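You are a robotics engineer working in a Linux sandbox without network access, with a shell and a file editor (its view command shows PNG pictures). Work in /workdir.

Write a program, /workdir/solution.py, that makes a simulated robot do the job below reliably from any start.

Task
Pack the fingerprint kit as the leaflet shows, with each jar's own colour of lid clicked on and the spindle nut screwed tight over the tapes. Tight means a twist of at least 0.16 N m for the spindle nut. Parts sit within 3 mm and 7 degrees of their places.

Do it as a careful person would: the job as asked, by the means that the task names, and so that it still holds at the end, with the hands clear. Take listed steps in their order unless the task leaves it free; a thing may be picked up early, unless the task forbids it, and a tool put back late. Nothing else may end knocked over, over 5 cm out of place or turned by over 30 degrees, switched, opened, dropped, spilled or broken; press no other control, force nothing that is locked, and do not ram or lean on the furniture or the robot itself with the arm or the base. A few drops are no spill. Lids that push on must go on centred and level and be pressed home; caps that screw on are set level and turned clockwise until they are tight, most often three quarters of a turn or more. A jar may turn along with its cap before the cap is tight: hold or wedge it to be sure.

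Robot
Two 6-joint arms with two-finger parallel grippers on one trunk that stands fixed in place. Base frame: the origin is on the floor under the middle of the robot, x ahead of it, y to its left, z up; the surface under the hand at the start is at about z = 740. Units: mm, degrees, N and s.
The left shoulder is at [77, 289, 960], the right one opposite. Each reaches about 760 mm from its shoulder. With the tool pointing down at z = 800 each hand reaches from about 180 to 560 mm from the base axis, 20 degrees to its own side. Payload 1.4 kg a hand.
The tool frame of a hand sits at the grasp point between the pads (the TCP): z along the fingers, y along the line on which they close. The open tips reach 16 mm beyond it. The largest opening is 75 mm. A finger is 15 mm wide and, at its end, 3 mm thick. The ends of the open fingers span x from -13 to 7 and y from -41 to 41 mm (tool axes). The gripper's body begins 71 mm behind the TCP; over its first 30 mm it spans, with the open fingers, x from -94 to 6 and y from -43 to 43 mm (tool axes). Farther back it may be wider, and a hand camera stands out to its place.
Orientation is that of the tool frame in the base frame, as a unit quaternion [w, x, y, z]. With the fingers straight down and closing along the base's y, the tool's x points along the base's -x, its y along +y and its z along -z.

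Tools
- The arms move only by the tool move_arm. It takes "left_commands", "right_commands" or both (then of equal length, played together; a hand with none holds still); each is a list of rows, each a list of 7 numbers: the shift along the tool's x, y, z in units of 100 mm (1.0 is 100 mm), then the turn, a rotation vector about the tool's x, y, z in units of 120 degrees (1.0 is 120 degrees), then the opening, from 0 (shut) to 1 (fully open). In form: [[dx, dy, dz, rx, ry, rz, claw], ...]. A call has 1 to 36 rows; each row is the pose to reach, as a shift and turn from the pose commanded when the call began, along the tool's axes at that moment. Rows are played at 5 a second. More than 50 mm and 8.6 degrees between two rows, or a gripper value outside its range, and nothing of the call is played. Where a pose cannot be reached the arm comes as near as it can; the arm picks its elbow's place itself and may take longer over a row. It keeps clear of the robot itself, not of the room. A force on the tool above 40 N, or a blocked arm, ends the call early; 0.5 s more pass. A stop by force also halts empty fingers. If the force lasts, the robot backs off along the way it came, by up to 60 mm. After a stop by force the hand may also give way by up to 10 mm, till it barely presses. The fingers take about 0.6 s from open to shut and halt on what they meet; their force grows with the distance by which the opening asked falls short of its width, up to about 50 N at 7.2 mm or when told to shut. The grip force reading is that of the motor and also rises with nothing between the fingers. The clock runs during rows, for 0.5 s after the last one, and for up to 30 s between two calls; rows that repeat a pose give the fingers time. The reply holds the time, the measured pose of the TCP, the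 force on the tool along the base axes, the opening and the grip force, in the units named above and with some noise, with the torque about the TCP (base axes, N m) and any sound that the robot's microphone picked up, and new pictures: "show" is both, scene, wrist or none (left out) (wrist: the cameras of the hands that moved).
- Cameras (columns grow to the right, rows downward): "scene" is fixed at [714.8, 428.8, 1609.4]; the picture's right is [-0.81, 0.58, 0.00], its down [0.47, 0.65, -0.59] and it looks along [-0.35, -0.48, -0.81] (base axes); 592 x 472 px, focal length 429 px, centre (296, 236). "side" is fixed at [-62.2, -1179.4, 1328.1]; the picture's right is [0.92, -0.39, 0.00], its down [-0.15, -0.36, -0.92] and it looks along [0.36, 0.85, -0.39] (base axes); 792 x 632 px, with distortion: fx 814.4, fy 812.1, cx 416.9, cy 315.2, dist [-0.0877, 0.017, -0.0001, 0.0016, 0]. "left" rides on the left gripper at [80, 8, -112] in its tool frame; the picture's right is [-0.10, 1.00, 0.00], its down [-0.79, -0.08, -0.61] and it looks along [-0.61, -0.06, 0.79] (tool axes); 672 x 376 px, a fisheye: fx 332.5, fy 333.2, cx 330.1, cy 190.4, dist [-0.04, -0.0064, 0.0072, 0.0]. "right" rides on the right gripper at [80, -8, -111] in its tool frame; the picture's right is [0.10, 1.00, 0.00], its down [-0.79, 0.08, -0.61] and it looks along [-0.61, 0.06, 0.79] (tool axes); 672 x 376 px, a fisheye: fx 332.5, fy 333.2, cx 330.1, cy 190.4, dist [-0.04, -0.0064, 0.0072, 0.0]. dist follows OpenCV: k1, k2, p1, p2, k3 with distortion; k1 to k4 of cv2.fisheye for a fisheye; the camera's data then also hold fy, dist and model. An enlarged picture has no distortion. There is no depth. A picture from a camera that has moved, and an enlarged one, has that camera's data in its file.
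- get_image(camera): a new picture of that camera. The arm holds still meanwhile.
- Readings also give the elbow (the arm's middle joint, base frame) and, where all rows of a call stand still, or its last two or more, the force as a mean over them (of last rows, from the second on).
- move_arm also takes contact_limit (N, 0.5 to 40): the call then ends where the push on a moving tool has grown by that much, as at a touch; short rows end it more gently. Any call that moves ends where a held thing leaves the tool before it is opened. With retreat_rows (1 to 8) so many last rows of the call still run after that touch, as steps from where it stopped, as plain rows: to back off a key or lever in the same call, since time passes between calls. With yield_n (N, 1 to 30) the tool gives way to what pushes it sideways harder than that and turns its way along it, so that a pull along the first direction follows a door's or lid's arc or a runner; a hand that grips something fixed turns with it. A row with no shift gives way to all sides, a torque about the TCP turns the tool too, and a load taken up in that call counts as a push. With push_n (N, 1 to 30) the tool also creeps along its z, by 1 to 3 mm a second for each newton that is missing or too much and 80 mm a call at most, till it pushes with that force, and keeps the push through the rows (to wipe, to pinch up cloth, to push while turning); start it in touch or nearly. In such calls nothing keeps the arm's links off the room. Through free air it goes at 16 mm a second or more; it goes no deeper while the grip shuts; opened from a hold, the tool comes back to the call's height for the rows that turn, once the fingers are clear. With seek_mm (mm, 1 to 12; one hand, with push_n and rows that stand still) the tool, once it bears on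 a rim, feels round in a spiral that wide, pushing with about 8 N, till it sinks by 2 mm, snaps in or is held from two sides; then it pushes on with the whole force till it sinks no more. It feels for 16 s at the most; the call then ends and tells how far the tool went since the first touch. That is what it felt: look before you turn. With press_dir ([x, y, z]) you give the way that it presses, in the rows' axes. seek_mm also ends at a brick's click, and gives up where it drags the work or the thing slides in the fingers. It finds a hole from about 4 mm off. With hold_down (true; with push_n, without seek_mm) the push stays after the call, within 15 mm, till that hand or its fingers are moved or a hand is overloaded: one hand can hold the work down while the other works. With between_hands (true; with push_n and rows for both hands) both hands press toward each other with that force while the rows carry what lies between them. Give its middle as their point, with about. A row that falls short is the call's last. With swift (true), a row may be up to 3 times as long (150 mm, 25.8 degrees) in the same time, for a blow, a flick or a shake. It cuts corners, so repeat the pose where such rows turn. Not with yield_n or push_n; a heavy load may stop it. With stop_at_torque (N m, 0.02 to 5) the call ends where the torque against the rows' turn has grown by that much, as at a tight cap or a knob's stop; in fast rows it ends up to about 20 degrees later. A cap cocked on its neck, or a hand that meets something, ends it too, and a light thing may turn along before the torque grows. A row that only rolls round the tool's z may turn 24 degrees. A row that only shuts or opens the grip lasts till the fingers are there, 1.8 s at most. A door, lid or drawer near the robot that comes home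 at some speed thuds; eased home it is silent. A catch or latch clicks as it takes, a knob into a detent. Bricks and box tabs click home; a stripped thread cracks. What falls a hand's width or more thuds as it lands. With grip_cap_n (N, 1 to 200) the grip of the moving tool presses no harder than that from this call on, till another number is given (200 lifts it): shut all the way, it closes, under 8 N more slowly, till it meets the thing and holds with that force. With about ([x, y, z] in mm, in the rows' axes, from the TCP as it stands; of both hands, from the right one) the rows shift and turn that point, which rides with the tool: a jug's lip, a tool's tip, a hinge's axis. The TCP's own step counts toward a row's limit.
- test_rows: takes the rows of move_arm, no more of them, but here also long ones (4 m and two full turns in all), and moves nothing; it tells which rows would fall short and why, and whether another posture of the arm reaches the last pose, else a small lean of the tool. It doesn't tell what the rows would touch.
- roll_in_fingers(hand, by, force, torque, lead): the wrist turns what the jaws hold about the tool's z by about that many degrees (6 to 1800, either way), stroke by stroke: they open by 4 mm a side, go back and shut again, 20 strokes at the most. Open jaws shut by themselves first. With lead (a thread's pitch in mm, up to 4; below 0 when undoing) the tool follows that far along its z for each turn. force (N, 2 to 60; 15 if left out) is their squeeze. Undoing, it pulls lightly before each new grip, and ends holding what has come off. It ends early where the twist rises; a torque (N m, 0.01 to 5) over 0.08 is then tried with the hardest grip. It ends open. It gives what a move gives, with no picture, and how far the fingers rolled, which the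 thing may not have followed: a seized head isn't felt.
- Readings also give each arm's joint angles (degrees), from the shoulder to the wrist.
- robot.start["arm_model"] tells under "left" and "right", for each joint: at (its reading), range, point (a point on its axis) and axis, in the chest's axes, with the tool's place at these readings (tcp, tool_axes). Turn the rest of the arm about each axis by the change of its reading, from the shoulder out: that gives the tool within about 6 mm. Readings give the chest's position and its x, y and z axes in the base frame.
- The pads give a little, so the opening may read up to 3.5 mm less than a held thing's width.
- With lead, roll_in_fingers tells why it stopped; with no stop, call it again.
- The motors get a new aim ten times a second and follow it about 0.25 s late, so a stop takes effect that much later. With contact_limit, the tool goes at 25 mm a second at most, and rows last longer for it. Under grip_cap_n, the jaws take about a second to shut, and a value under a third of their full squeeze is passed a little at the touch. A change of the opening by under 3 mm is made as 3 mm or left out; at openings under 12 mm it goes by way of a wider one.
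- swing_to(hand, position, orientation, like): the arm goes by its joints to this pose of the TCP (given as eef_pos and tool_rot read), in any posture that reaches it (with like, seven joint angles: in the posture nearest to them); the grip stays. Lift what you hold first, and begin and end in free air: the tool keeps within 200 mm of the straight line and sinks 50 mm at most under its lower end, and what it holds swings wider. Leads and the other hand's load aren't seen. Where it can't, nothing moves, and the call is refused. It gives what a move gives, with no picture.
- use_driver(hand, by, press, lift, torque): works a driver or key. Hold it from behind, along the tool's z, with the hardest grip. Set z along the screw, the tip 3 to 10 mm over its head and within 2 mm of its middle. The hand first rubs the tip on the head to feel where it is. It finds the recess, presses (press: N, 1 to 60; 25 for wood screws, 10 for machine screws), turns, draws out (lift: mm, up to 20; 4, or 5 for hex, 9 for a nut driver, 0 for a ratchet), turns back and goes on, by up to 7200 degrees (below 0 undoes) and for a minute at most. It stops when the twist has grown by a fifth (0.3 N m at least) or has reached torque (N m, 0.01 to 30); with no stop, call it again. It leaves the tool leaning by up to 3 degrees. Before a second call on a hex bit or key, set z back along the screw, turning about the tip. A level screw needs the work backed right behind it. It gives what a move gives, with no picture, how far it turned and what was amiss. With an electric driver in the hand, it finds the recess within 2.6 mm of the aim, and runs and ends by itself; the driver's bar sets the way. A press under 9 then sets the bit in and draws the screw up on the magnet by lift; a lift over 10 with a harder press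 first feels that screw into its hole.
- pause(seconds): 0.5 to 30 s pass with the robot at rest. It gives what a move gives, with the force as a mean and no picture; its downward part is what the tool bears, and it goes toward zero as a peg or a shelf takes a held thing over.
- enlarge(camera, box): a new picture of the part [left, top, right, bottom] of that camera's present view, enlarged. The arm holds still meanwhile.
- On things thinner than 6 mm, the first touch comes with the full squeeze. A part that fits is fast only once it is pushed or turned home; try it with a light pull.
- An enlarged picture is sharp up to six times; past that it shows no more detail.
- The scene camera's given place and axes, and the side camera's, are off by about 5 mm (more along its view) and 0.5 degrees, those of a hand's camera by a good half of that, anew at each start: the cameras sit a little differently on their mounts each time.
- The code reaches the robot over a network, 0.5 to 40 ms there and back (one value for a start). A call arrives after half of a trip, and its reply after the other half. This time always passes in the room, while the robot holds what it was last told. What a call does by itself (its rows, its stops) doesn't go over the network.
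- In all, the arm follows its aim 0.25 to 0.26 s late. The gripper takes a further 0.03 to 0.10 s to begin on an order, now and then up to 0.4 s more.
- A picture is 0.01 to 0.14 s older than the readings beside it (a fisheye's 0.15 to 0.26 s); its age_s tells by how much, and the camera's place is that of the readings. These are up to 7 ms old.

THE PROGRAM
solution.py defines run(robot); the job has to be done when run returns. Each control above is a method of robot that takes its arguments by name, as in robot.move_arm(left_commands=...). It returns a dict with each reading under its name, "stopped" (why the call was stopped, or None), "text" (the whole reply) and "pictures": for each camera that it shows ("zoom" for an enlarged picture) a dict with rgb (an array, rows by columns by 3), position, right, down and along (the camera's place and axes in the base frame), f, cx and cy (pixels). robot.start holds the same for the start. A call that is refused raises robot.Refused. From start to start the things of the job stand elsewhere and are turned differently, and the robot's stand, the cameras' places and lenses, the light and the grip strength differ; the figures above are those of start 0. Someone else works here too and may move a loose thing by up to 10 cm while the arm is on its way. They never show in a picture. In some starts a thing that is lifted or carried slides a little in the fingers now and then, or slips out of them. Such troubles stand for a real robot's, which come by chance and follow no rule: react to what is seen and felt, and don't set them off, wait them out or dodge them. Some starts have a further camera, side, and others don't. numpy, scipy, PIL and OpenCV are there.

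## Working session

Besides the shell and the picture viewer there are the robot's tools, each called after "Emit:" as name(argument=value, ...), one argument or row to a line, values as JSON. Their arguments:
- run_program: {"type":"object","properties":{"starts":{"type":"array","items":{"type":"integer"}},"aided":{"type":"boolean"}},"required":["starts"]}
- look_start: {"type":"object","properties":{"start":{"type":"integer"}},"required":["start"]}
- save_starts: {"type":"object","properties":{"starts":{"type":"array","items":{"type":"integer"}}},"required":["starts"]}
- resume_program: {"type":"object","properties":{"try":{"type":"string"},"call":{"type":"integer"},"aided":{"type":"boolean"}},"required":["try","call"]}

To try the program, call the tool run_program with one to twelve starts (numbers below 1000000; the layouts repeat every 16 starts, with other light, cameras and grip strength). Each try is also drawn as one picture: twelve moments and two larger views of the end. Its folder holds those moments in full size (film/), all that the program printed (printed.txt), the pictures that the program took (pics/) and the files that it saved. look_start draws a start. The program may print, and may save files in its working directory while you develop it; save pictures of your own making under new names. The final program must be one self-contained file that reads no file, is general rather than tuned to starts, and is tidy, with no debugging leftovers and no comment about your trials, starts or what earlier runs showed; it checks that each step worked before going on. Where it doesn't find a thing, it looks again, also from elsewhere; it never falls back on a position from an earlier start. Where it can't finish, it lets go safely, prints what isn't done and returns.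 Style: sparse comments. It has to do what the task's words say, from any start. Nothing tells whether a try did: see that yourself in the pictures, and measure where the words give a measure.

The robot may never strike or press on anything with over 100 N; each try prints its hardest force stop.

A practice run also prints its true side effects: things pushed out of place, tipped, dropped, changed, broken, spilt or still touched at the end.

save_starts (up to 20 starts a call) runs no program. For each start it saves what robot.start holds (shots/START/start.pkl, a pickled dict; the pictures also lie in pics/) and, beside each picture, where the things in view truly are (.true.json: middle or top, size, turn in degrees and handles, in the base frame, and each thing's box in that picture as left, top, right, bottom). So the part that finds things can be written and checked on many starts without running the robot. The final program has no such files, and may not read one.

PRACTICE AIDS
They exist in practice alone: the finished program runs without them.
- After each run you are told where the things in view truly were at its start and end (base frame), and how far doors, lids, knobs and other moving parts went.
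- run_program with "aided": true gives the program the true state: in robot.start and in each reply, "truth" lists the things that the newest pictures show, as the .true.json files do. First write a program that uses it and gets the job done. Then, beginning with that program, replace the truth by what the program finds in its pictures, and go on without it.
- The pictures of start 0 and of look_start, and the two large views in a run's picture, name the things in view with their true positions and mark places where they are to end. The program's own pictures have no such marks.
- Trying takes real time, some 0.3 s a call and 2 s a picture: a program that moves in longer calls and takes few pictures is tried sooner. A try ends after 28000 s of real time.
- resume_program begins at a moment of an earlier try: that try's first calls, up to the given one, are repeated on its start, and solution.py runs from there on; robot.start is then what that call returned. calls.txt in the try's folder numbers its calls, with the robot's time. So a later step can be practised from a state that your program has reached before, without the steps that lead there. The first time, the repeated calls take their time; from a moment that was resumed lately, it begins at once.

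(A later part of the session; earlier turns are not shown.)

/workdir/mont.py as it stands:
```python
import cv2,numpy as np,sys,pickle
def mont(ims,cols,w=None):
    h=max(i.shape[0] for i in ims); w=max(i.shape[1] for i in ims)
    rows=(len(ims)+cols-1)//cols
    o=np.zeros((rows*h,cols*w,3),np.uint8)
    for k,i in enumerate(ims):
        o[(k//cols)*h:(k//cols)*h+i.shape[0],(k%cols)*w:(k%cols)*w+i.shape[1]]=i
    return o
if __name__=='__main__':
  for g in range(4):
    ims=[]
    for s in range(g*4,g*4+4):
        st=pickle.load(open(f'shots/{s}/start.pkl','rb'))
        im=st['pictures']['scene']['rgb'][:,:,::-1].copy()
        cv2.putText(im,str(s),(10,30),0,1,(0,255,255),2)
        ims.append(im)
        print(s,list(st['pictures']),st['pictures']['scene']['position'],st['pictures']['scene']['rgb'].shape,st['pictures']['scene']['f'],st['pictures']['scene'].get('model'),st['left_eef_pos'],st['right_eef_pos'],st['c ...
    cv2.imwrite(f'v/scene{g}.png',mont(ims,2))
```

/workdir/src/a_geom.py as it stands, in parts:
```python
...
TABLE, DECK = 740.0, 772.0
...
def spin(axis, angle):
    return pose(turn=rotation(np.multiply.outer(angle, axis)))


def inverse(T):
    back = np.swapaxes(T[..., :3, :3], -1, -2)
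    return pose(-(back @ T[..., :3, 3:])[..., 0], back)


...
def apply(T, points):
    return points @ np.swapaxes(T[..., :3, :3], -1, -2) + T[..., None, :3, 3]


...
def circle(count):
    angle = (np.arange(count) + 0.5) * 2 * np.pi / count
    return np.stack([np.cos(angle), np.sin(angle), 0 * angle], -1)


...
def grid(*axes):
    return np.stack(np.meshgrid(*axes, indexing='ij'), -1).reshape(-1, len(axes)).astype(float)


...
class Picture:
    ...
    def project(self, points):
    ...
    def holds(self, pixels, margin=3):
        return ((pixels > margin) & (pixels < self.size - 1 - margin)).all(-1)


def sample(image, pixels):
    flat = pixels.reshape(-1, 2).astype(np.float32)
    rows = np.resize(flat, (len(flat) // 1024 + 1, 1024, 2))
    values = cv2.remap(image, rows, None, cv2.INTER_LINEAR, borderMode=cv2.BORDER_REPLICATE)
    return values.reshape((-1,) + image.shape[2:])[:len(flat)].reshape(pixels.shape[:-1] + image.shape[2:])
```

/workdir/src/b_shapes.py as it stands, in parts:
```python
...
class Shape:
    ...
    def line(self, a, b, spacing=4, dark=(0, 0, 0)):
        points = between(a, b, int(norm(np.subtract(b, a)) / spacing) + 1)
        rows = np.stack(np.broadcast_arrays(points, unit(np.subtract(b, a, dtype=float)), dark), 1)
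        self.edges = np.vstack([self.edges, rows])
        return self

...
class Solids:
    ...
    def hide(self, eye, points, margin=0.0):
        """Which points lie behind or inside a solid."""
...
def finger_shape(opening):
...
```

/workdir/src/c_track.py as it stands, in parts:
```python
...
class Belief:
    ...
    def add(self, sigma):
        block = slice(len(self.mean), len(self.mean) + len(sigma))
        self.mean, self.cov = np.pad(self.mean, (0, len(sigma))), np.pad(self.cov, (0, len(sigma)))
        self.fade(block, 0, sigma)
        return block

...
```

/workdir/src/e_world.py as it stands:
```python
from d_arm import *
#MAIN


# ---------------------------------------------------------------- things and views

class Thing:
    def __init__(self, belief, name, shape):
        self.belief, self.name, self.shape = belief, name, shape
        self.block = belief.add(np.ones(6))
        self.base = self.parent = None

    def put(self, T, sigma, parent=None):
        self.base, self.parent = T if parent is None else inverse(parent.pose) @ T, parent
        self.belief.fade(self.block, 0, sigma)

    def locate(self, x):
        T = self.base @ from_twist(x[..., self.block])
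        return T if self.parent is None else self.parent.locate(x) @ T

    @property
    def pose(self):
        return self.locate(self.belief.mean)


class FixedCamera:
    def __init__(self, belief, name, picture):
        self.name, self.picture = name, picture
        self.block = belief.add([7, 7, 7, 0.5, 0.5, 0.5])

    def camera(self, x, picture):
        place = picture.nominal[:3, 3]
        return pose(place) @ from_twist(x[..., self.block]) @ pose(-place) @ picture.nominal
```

View /workdir/v/leaf.png

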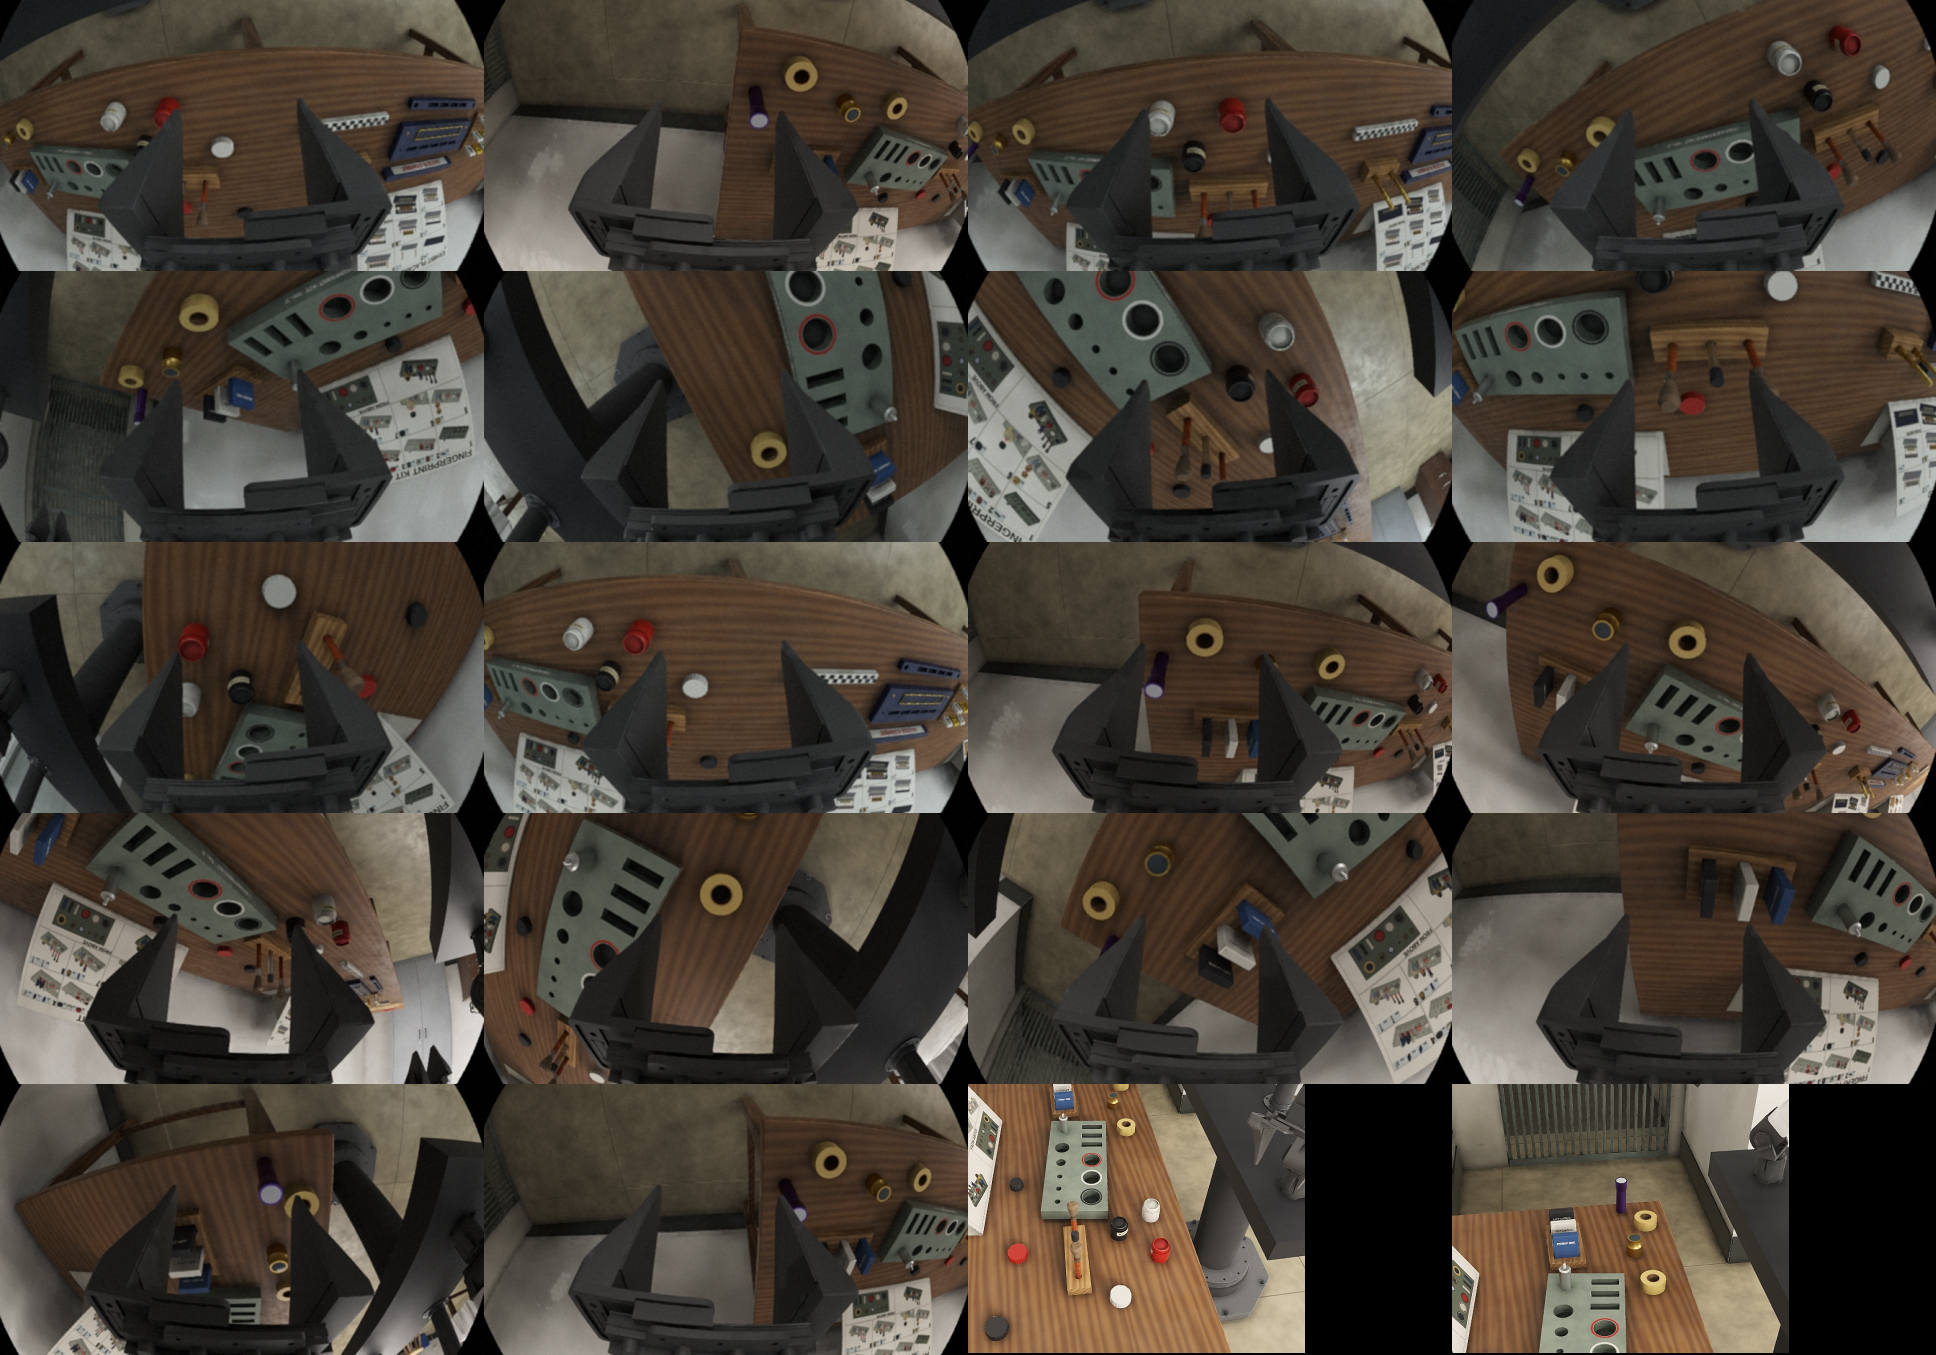

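```bash
cd /workdir
cat > surv.py <<'E'
import sys,pickle,glob
sys.path.insert(0,'src')
from e_world import *
np.set_printoptions(suppress=True,precision=2,linewidth=200)
def load(s):
    return pickle.load(open(glob.glob(f'runs/01[12]_start{96+s}/survey.pkl')[0],'rb'))
E
cat > t3.py <<'E'
from surv import *
from collections import defaultdict
D=defaultdict(list)
def col(p,C,P): return sample(p.rgb.astype(np.float32),p.project(apply(C,P)))
for s in range(16):
    d=load(s);T=d['truth']
    names=['green','black','white','red','orange','orange','wand','whitec','blackc','blue','purple','brass','yellow','yellow','blackl','whitel']
    for v in d['views']:
        if v['tag']=='start':continue
        p=Picture(v['data']);C=inverse(v['T']);oth=Solids([(C@v['tool'],finger_shape(v['width']).solids)] if v['tool'] is not None else [])
        def vis(P):
            L=apply(C,P);return p.holds(p.project(L),8)&(L[:,2]>20)&~oth.hide(np.zeros(3),L,6)&(norm(L,axis=1)<(520 if v['tool'] is not None else 3000))
        G=grid(np.arange(280,650,8),np.arange(-450,500,8),[740]);G=G[vis(G)]
        if len(G)<50: continue
        c=col(p,C,G);ref=np.median(c,0);D['ref'].append(ref[None])
        f=lambda c:np.log((c+6)/(ref+6))
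        D['table'].append(f(c[::40]))
        for n,t in zip(names,T):
            c0=np.array(t['centre']);r=min(t['size'][:2])/2
            P=c0+grid([-.4,0,.4],[-.4,0,.4],[0])*r
            if n=='green': P=apply(pose([*c0[:2],772])@spin(Z,t['yaw']),grid(np.arange(-150,150,20),[0,70],[0]))
            if n in('orange','wand'): P=np.array([[*c0[:2],z] for z in range(785,820,5)])
            if n=='yellow':P=c0+circle(10)*20+[0,0,12]
            if n=='wand':
                Q=apply(pose([*c0[:2],766])@spin(Z,t['yaw']),grid(np.arange(-70,71,20),[-17,17],[0]));Q=Q[vis(Q)]
                if len(Q):D['rack'].append(f(col(p,C,Q)))
            if n in('whitec','blackc','blue'):P=P+[0,0,20]
            P=P[vis(P)]
            if len(P):D[n].append(f(col(p,C,P)))
print(np.percentile(np.vstack(D.pop('ref')),[2,25,50,75,98],axis=0))
ims=[]
for n,l in D.items():
    a=np.vstack(l);F=np.c_[a[:,0]-a[:,1],a[:,2]-a[:,1],a.mean(1)]
    print('%-7s'%n,len(F),np.median(F,0),np.percentile(F,16,0),np.percentile(F,84,0))
    im=np.zeros((240,480),np.float32)
    for (i,j,o) in((0,1,0),(0,2,240)):
        x=np.clip((F[:,i]*80+100).astype(int),0,239)+o;y=np.clip((120-F[:,j]*70).astype(int),0,239);np.add.at(im,(y,x),1)
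    im=cv2.cvtColor(np.clip(np.sqrt(im/len(F)*3000)*100,0,255).astype(np.uint8),cv2.COLOR_GRAY2BGR)
    for o in(100,340):cv2.line(im,(o,0),(o,240),(0,90,0))
    cv2.line(im,(0,120),(480,120),(0,90,0));cv2.putText(im,n,(5,20),0,.7,(0,255,255));ims.append(im)
from mont import mont
cv2.imwrite('v/a.png',mont(ims,4))
E
python3 t3.py
```

```text
[[ 56.65  41.13  27.88]
 [ 69.01  50.41  36.97]
 [ 81.81  60.31  43.53]
 [113.43  84.76  62.02]
 [166.71 131.4  105.12]]
table   27137 [-0.01  0.02 -0.  ] [-0.3  -0.05 -0.31] [0.04 0.19 0.34]
green   7574 [-0.33  0.17  0.39] [-0.36  0.13  0.28] [-0.27  0.22  0.5 ]
black   1807 [-0.21  0.26 -0.82] [-0.27  0.13 -1.43] [-0.09  0.33 -0.39]
white   1608 [-0.24  0.22  0.55] [-0.28  0.14  0.08] [-0.17  0.28  0.82]
red     1578 [ 0.81  0.14 -0.39] [ 0.55 -0.04 -1.01] [ 1.14  0.23 -0.08]
orange  2583 [ 0.46 -0.34 -0.49] [ 0.35 -0.46 -0.89] [ 0.52 -0.22 -0.1 ]
rack    2962 [ 0.   -0.13  0.17] [-0.06 -0.18 -0.09] [ 0.06 -0.06  0.34]
wand    1292 [-0.03 -0.01 -0.15] [-0.1  -0.14 -0.38] [0.04 0.11 0.03]
whitec  1606 [-0.25  0.21  0.74] [-0.28  0.15  0.26] [-0.2   0.28  0.94]
blackc  1369 [-0.25  0.27 -0.6 ] [-0.28  0.22 -0.91] [-0.2   0.34 -0.42]
blue    1721 [-0.57  0.63 -0.07] [-0.63  0.55 -0.43] [-0.49  0.71  0.06]
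purple  1394 [ 0.31  0.9  -0.92] [ 0.19  0.57 -1.21] [ 0.44  1.05 -0.69]
brass   1546 [-0.04 -0.45 -0.16] [-0.23 -0.64 -0.55] [0.08 0.18 0.28]
yellow  3538 [-0.13 -0.19  0.58] [-0.19 -0.23  0.43] [-0.09 -0.07  0.69]
blackl  1615 [-0.25  0.27 -0.31] [-0.29  0.19 -0.48] [-0.2   0.32 -0.09]
whitel  1512 [-0.26  0.24  0.92] [-0.29  0.19  0.63] [-0.21  0.29  1.01]
```

View /workdir/v/a.png

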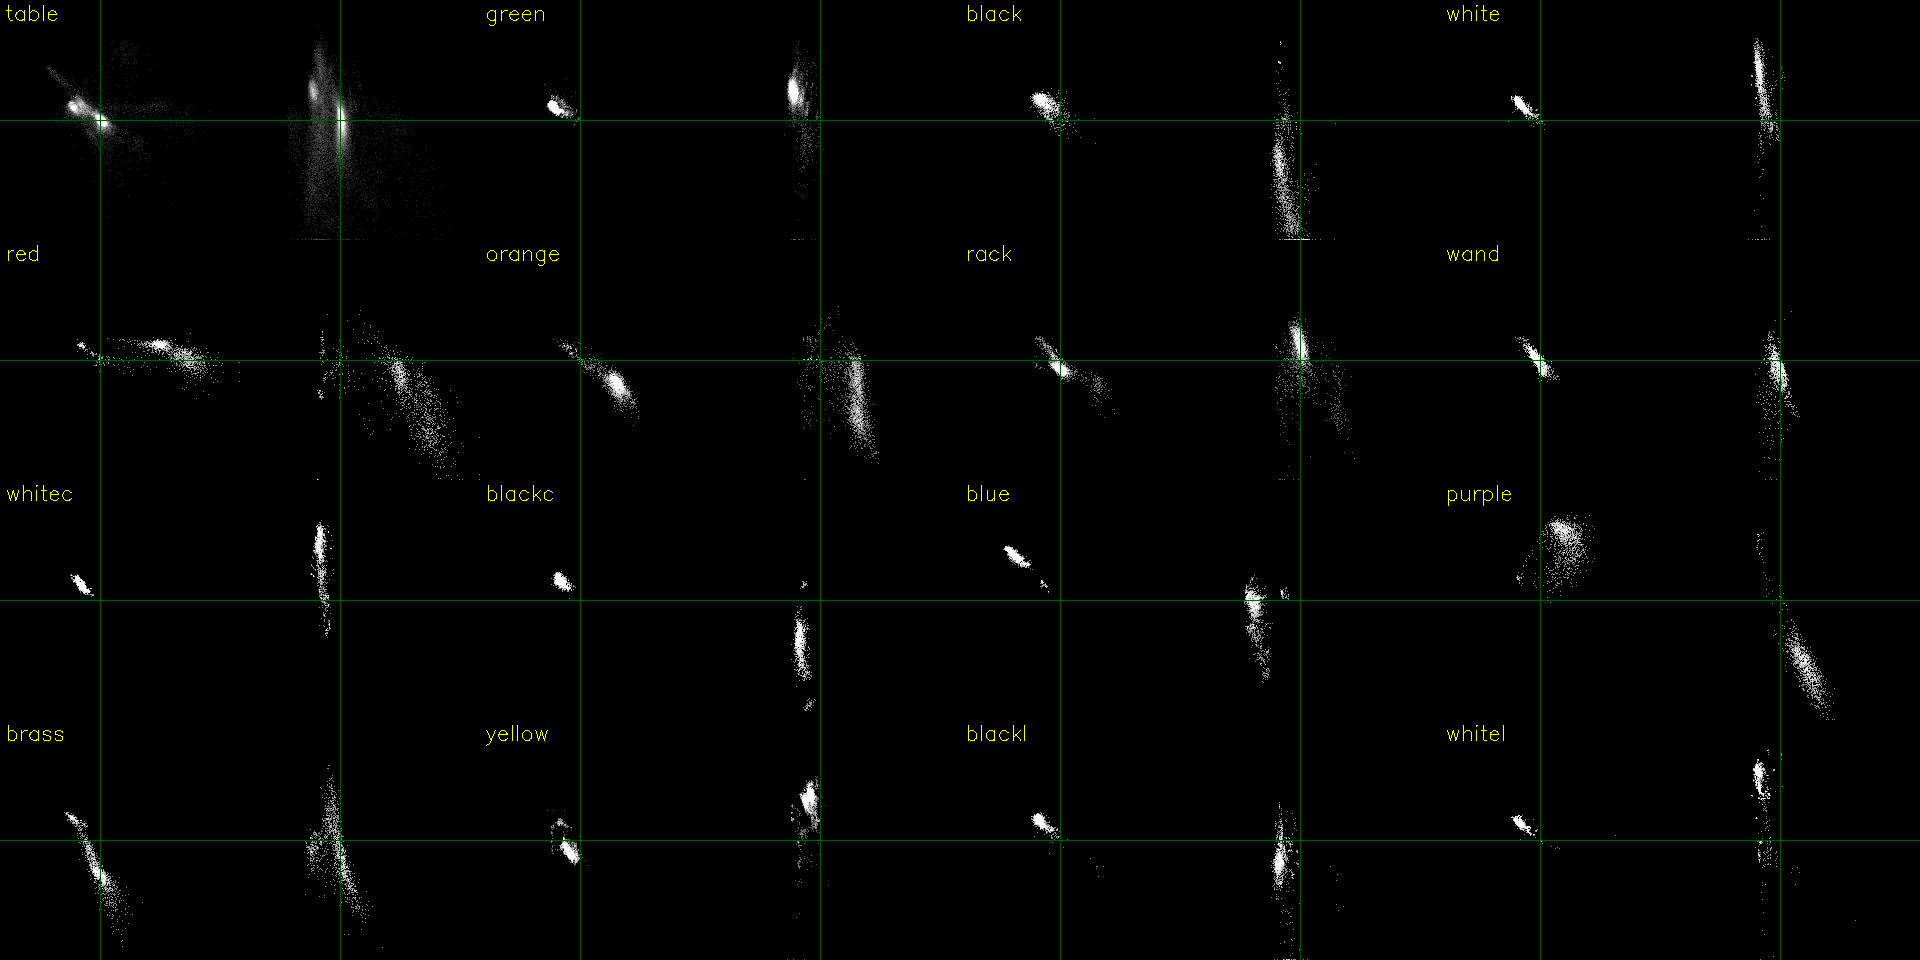

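```bash
cd /workdir && cat > src/c2_detect.py <<'E'
from c_track import *
#MAIN


# ---------------------------------------------------------------- finding things by colour

WOOD, GLARE, GREEN, BLACK, WHITE, RED, ORANGE, BLUE, PURPLE, YELLOW, BRASS, HIDDEN = range(12)
COLOURS = np.array([  # warmth, magenta and brightness against the table's, then their spreads
    (0.02, -0.02, -0.05, 0.11, 0.05, 0.45), (-0.16, 0.01, 0.45, 0.07, 0.04, 0.3), (-0.35, -0.115, 0.3, 0.08, 0.035, 0.35),
    (-0.36, 0.02, -0.7, 0.1, 0.06, 0.5), (-0.34, -0.01, 0.7, 0.08, 0.035, 0.35), (0.5, 0.7, -0.4, 0.25, 0.2, 0.55),
    (0.56, 0.08, -0.45, 0.17, 0.09, 0.45), (-0.85, 0.04, -0.15, 0.15, 0.07, 0.4), (-0.4, 0.8, -0.9, 0.2, 0.28, 0.4),
    (0.04, -0.22, 0.6, 0.09, 0.05, 0.22), (0.35, -0.33, -0.15, 0.25, 0.1, 0.5)], np.float32)
OPPONENTS = np.array([(0.707, 0, -0.707), (0.707, -1.414, 0.707), (0.333, 0.333, 0.333)], np.float32).T
WORK_LOW, WORK_HIGH = np.array([150, -620]), np.array([800, 600])


class View:
    """A picture taken from a known place, as a map of colour names."""

    def __init__(self, picture, place, robot_solids):
        self.picture, self.to_camera = picture, inverse(place)
        shades = np.log(cv2.GaussianBlur(picture.rgb.astype(np.float32), (0, 0), 0.8) + 6) @ OPPONENTS
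        shades -= self.table_shade(shades)
        cost = [(((shades - mean) / spread) ** 2).sum(-1) + 2 * np.log(spread.prod()) for mean, spread in COLOURS.reshape(-1, 2, 3)]
        self.names = np.pad(np.argmin(cost, 0).astype(np.uint8)[1:-1, 1:-1], 1, constant_values=HIDDEN)
        for T, half in zip(robot_solids.frames, robot_solids.half):
            corners = apply(self.to_camera @ T, grid(*[(-1, 0, 1)] * 3) * (half + 2))
            if corners[:, 2].max() > 20:
                hull = cv2.convexHull(picture.project(corners[corners[:, 2] > 0]).round().astype(np.int32))
                cv2.fillConvexPoly(self.names, hull, HIDDEN)

    def table_shade(self, shades):
        pixels = self.picture.project(apply(self.to_camera, grid(range(200, 800, 6), range(-500, 550, 6), [TABLE])))
        found = sample(shades, np.vstack([pixels[self.picture.holds(pixels)], self.picture.centre]))
        shade = np.array([0.4, -0.02, 0])
        for _ in range(4):
            weights = np.exp(-(((found - shade)[:, :2] / [0.1, 0.06]) ** 2).sum(1)) + 1e-9
            shade = weights @ found / weights.sum()
        return shade.astype(np.float32)

    def colours(self, points):
        local = apply(self.to_camera, points)
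        u, v = np.moveaxis(np.clip(self.picture.project(local).round(), 0, self.picture.size - 1).astype(int), -1, 0)
        return np.where(local[..., 2] > 20, self.names[v, u], HIDDEN)


def agreement(views, points, colours):
    """For each point, the share of the views that show it in its colour."""
    total, weight = np.zeros(points.shape[:-1]), 1e-3
    for view in views:
        seen = view.colours(points)
        sharpness = np.minimum(1, view.picture.focal[0] / norm(apply(view.to_camera, points), axis=-1)) ** 2
        total, weight = total + sharpness * (seen == colours), weight + sharpness * (seen != HIDDEN)
    return total / (weight + 0.1)


class Marks:
    """Points that show a thing's colours from any side, and points around it that don't."""

    def __init__(self, shape, colour, heights=(0, 1e3), extra=()):
        solids = Solids([(pose(), shape.solids)])
        low, high = (solids.frames[:, :3, 3] - solids.half).min(0), (solids.frames[:, :3, 3] + solids.half).max(0)
        low[2], high[2] = max(low[2], heights[0]), min(high[2], heights[1])
        self.centre, self.size = (low + high) / 2, high - low
        points = self.centre + np.random.default_rng(0).uniform(-0.5, 0.5, (20000, 3)) * (self.size + [40, 40, 0])
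        depth, margin = solids.distance(points), np.clip(self.size[:2].min() / 10, 2.5, 8)
        inside, outside = points[(depth < -margin) & (depth > -2 * margin)], points[abs(depth - 2 * margin - 3) < 1]
        inside, outside = [self.scatter(group, 24) for group in (inside, outside)]
        self.points = np.vstack([inside, outside] + [row[1:] for row in extra])
        self.colours = np.r_[[colour] * 48, [row[0] for row in extra]]
        self.weights = np.r_[[1 / 24] * 24, [-1 / 24] * 24, [0.5 / len(extra) for _ in extra]]
        self.colour = colour

    @staticmethod
    def scatter(points, count):
        chosen, distance = [], norm(points - points.mean(0), axis=1)
        for _ in range(count):
            chosen.append(points[distance.argmax()])
            distance = np.minimum(distance, norm(points - chosen[-1], axis=1))
        return np.array(chosen)

    def score(self, views, poses):
        return agreement(views, apply(poses, self.points), self.colours) @ self.weights

    def search(self, views, rest, yaws, low, high, taken):
        """The likeliest poses, each the resting pose turned and shifted on the level, with their scores."""
        step = np.clip(self.size[:2].min() / 5, 4, 14)
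        centre = apply(rest, self.centre[None])[0]
        spots = grid(np.arange(low[0], high[0], step), np.arange(low[1], high[1], step), [0])
        likely = agreement(views, spots + centre[2] * Z, self.colour)
        spots = spots[(likely > min(0.15, likely.max() / 3)) & (taken.distance(spots + centre[2] * Z, 5) > 3)]
        turned = spin(Z, np.array(yaws, float)) @ pose(centre * [-1, -1, 0]) @ rest
        poses = (pose(spots)[:, None] @ turned).reshape(-1, 4, 4)
        poses = poses[np.random.default_rng(0).permutation(len(poses))[:12000]]
        scores, found = self.score(views, poses) if len(poses) else [], []
        while len(poses) and len(found) < 3:
            best = poses[scores.argmax()]
            apart = norm(apply(poses, self.centre[None]) - apply(best, self.centre[None]), axis=-1)[:, 0] > 6 * step
            poses, scores = poses[apart], scores[apart]
            for scale in (1, 0.5, 0.25):
                moves = grid(*[np.array([-1, 0, 1]) * scale * size for size in (step, step, 5)])
                pivot = pose(apply(best, self.centre[None])[0])
                near = pose(moves * [1, 1, 0]) @ pivot @ spin(Z, moves[:, 2] * (len(yaws) > 1)) @ inverse(pivot) @ best
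                near_scores = self.score(views, near)
                best = near[near_scores.argmax()]
            found.append((near_scores.max(), best))
        return sorted(found, key=lambda item: -item[0])
E
cat > t3.py <<'E'
from surv import *
from c2_detect import *
import time
from mont import mont
PAL=np.array([(40,70,110),(120,140,170),(80,160,80),(20,20,20),(255,255,255),(0,0,255),(0,128,255),(255,100,0),(200,0,160),(0,255,255),(0,150,170),(90,90,90)],np.uint8)
def views(d): 
    return [View(Picture(v['data']),v['T'],Solids([(v['tool'],finger_shape(v['width']).solids)] if v['tool'] is not None else [])) for v in d['views'] if v['tag']!='start']
if __name__=='__main__':
  ims=[]
  for s in map(int,sys.argv[1:]):
    d=load(s);t0=time.time();V=views(d);print(time.time()-t0)
    ims+=[cv2.resize(PAL[V[i].names],(448,300),interpolation=cv2.INTER_NEAREST) for i in(2,7,11,16,21,23)]
  cv2.imwrite('v/a.png',mont(ims,4))
E
python3 t3.py 0 2 7 13
```

```text
2.837428569793701
2.827209234237671
2.6716084480285645
2.692229986190796
```

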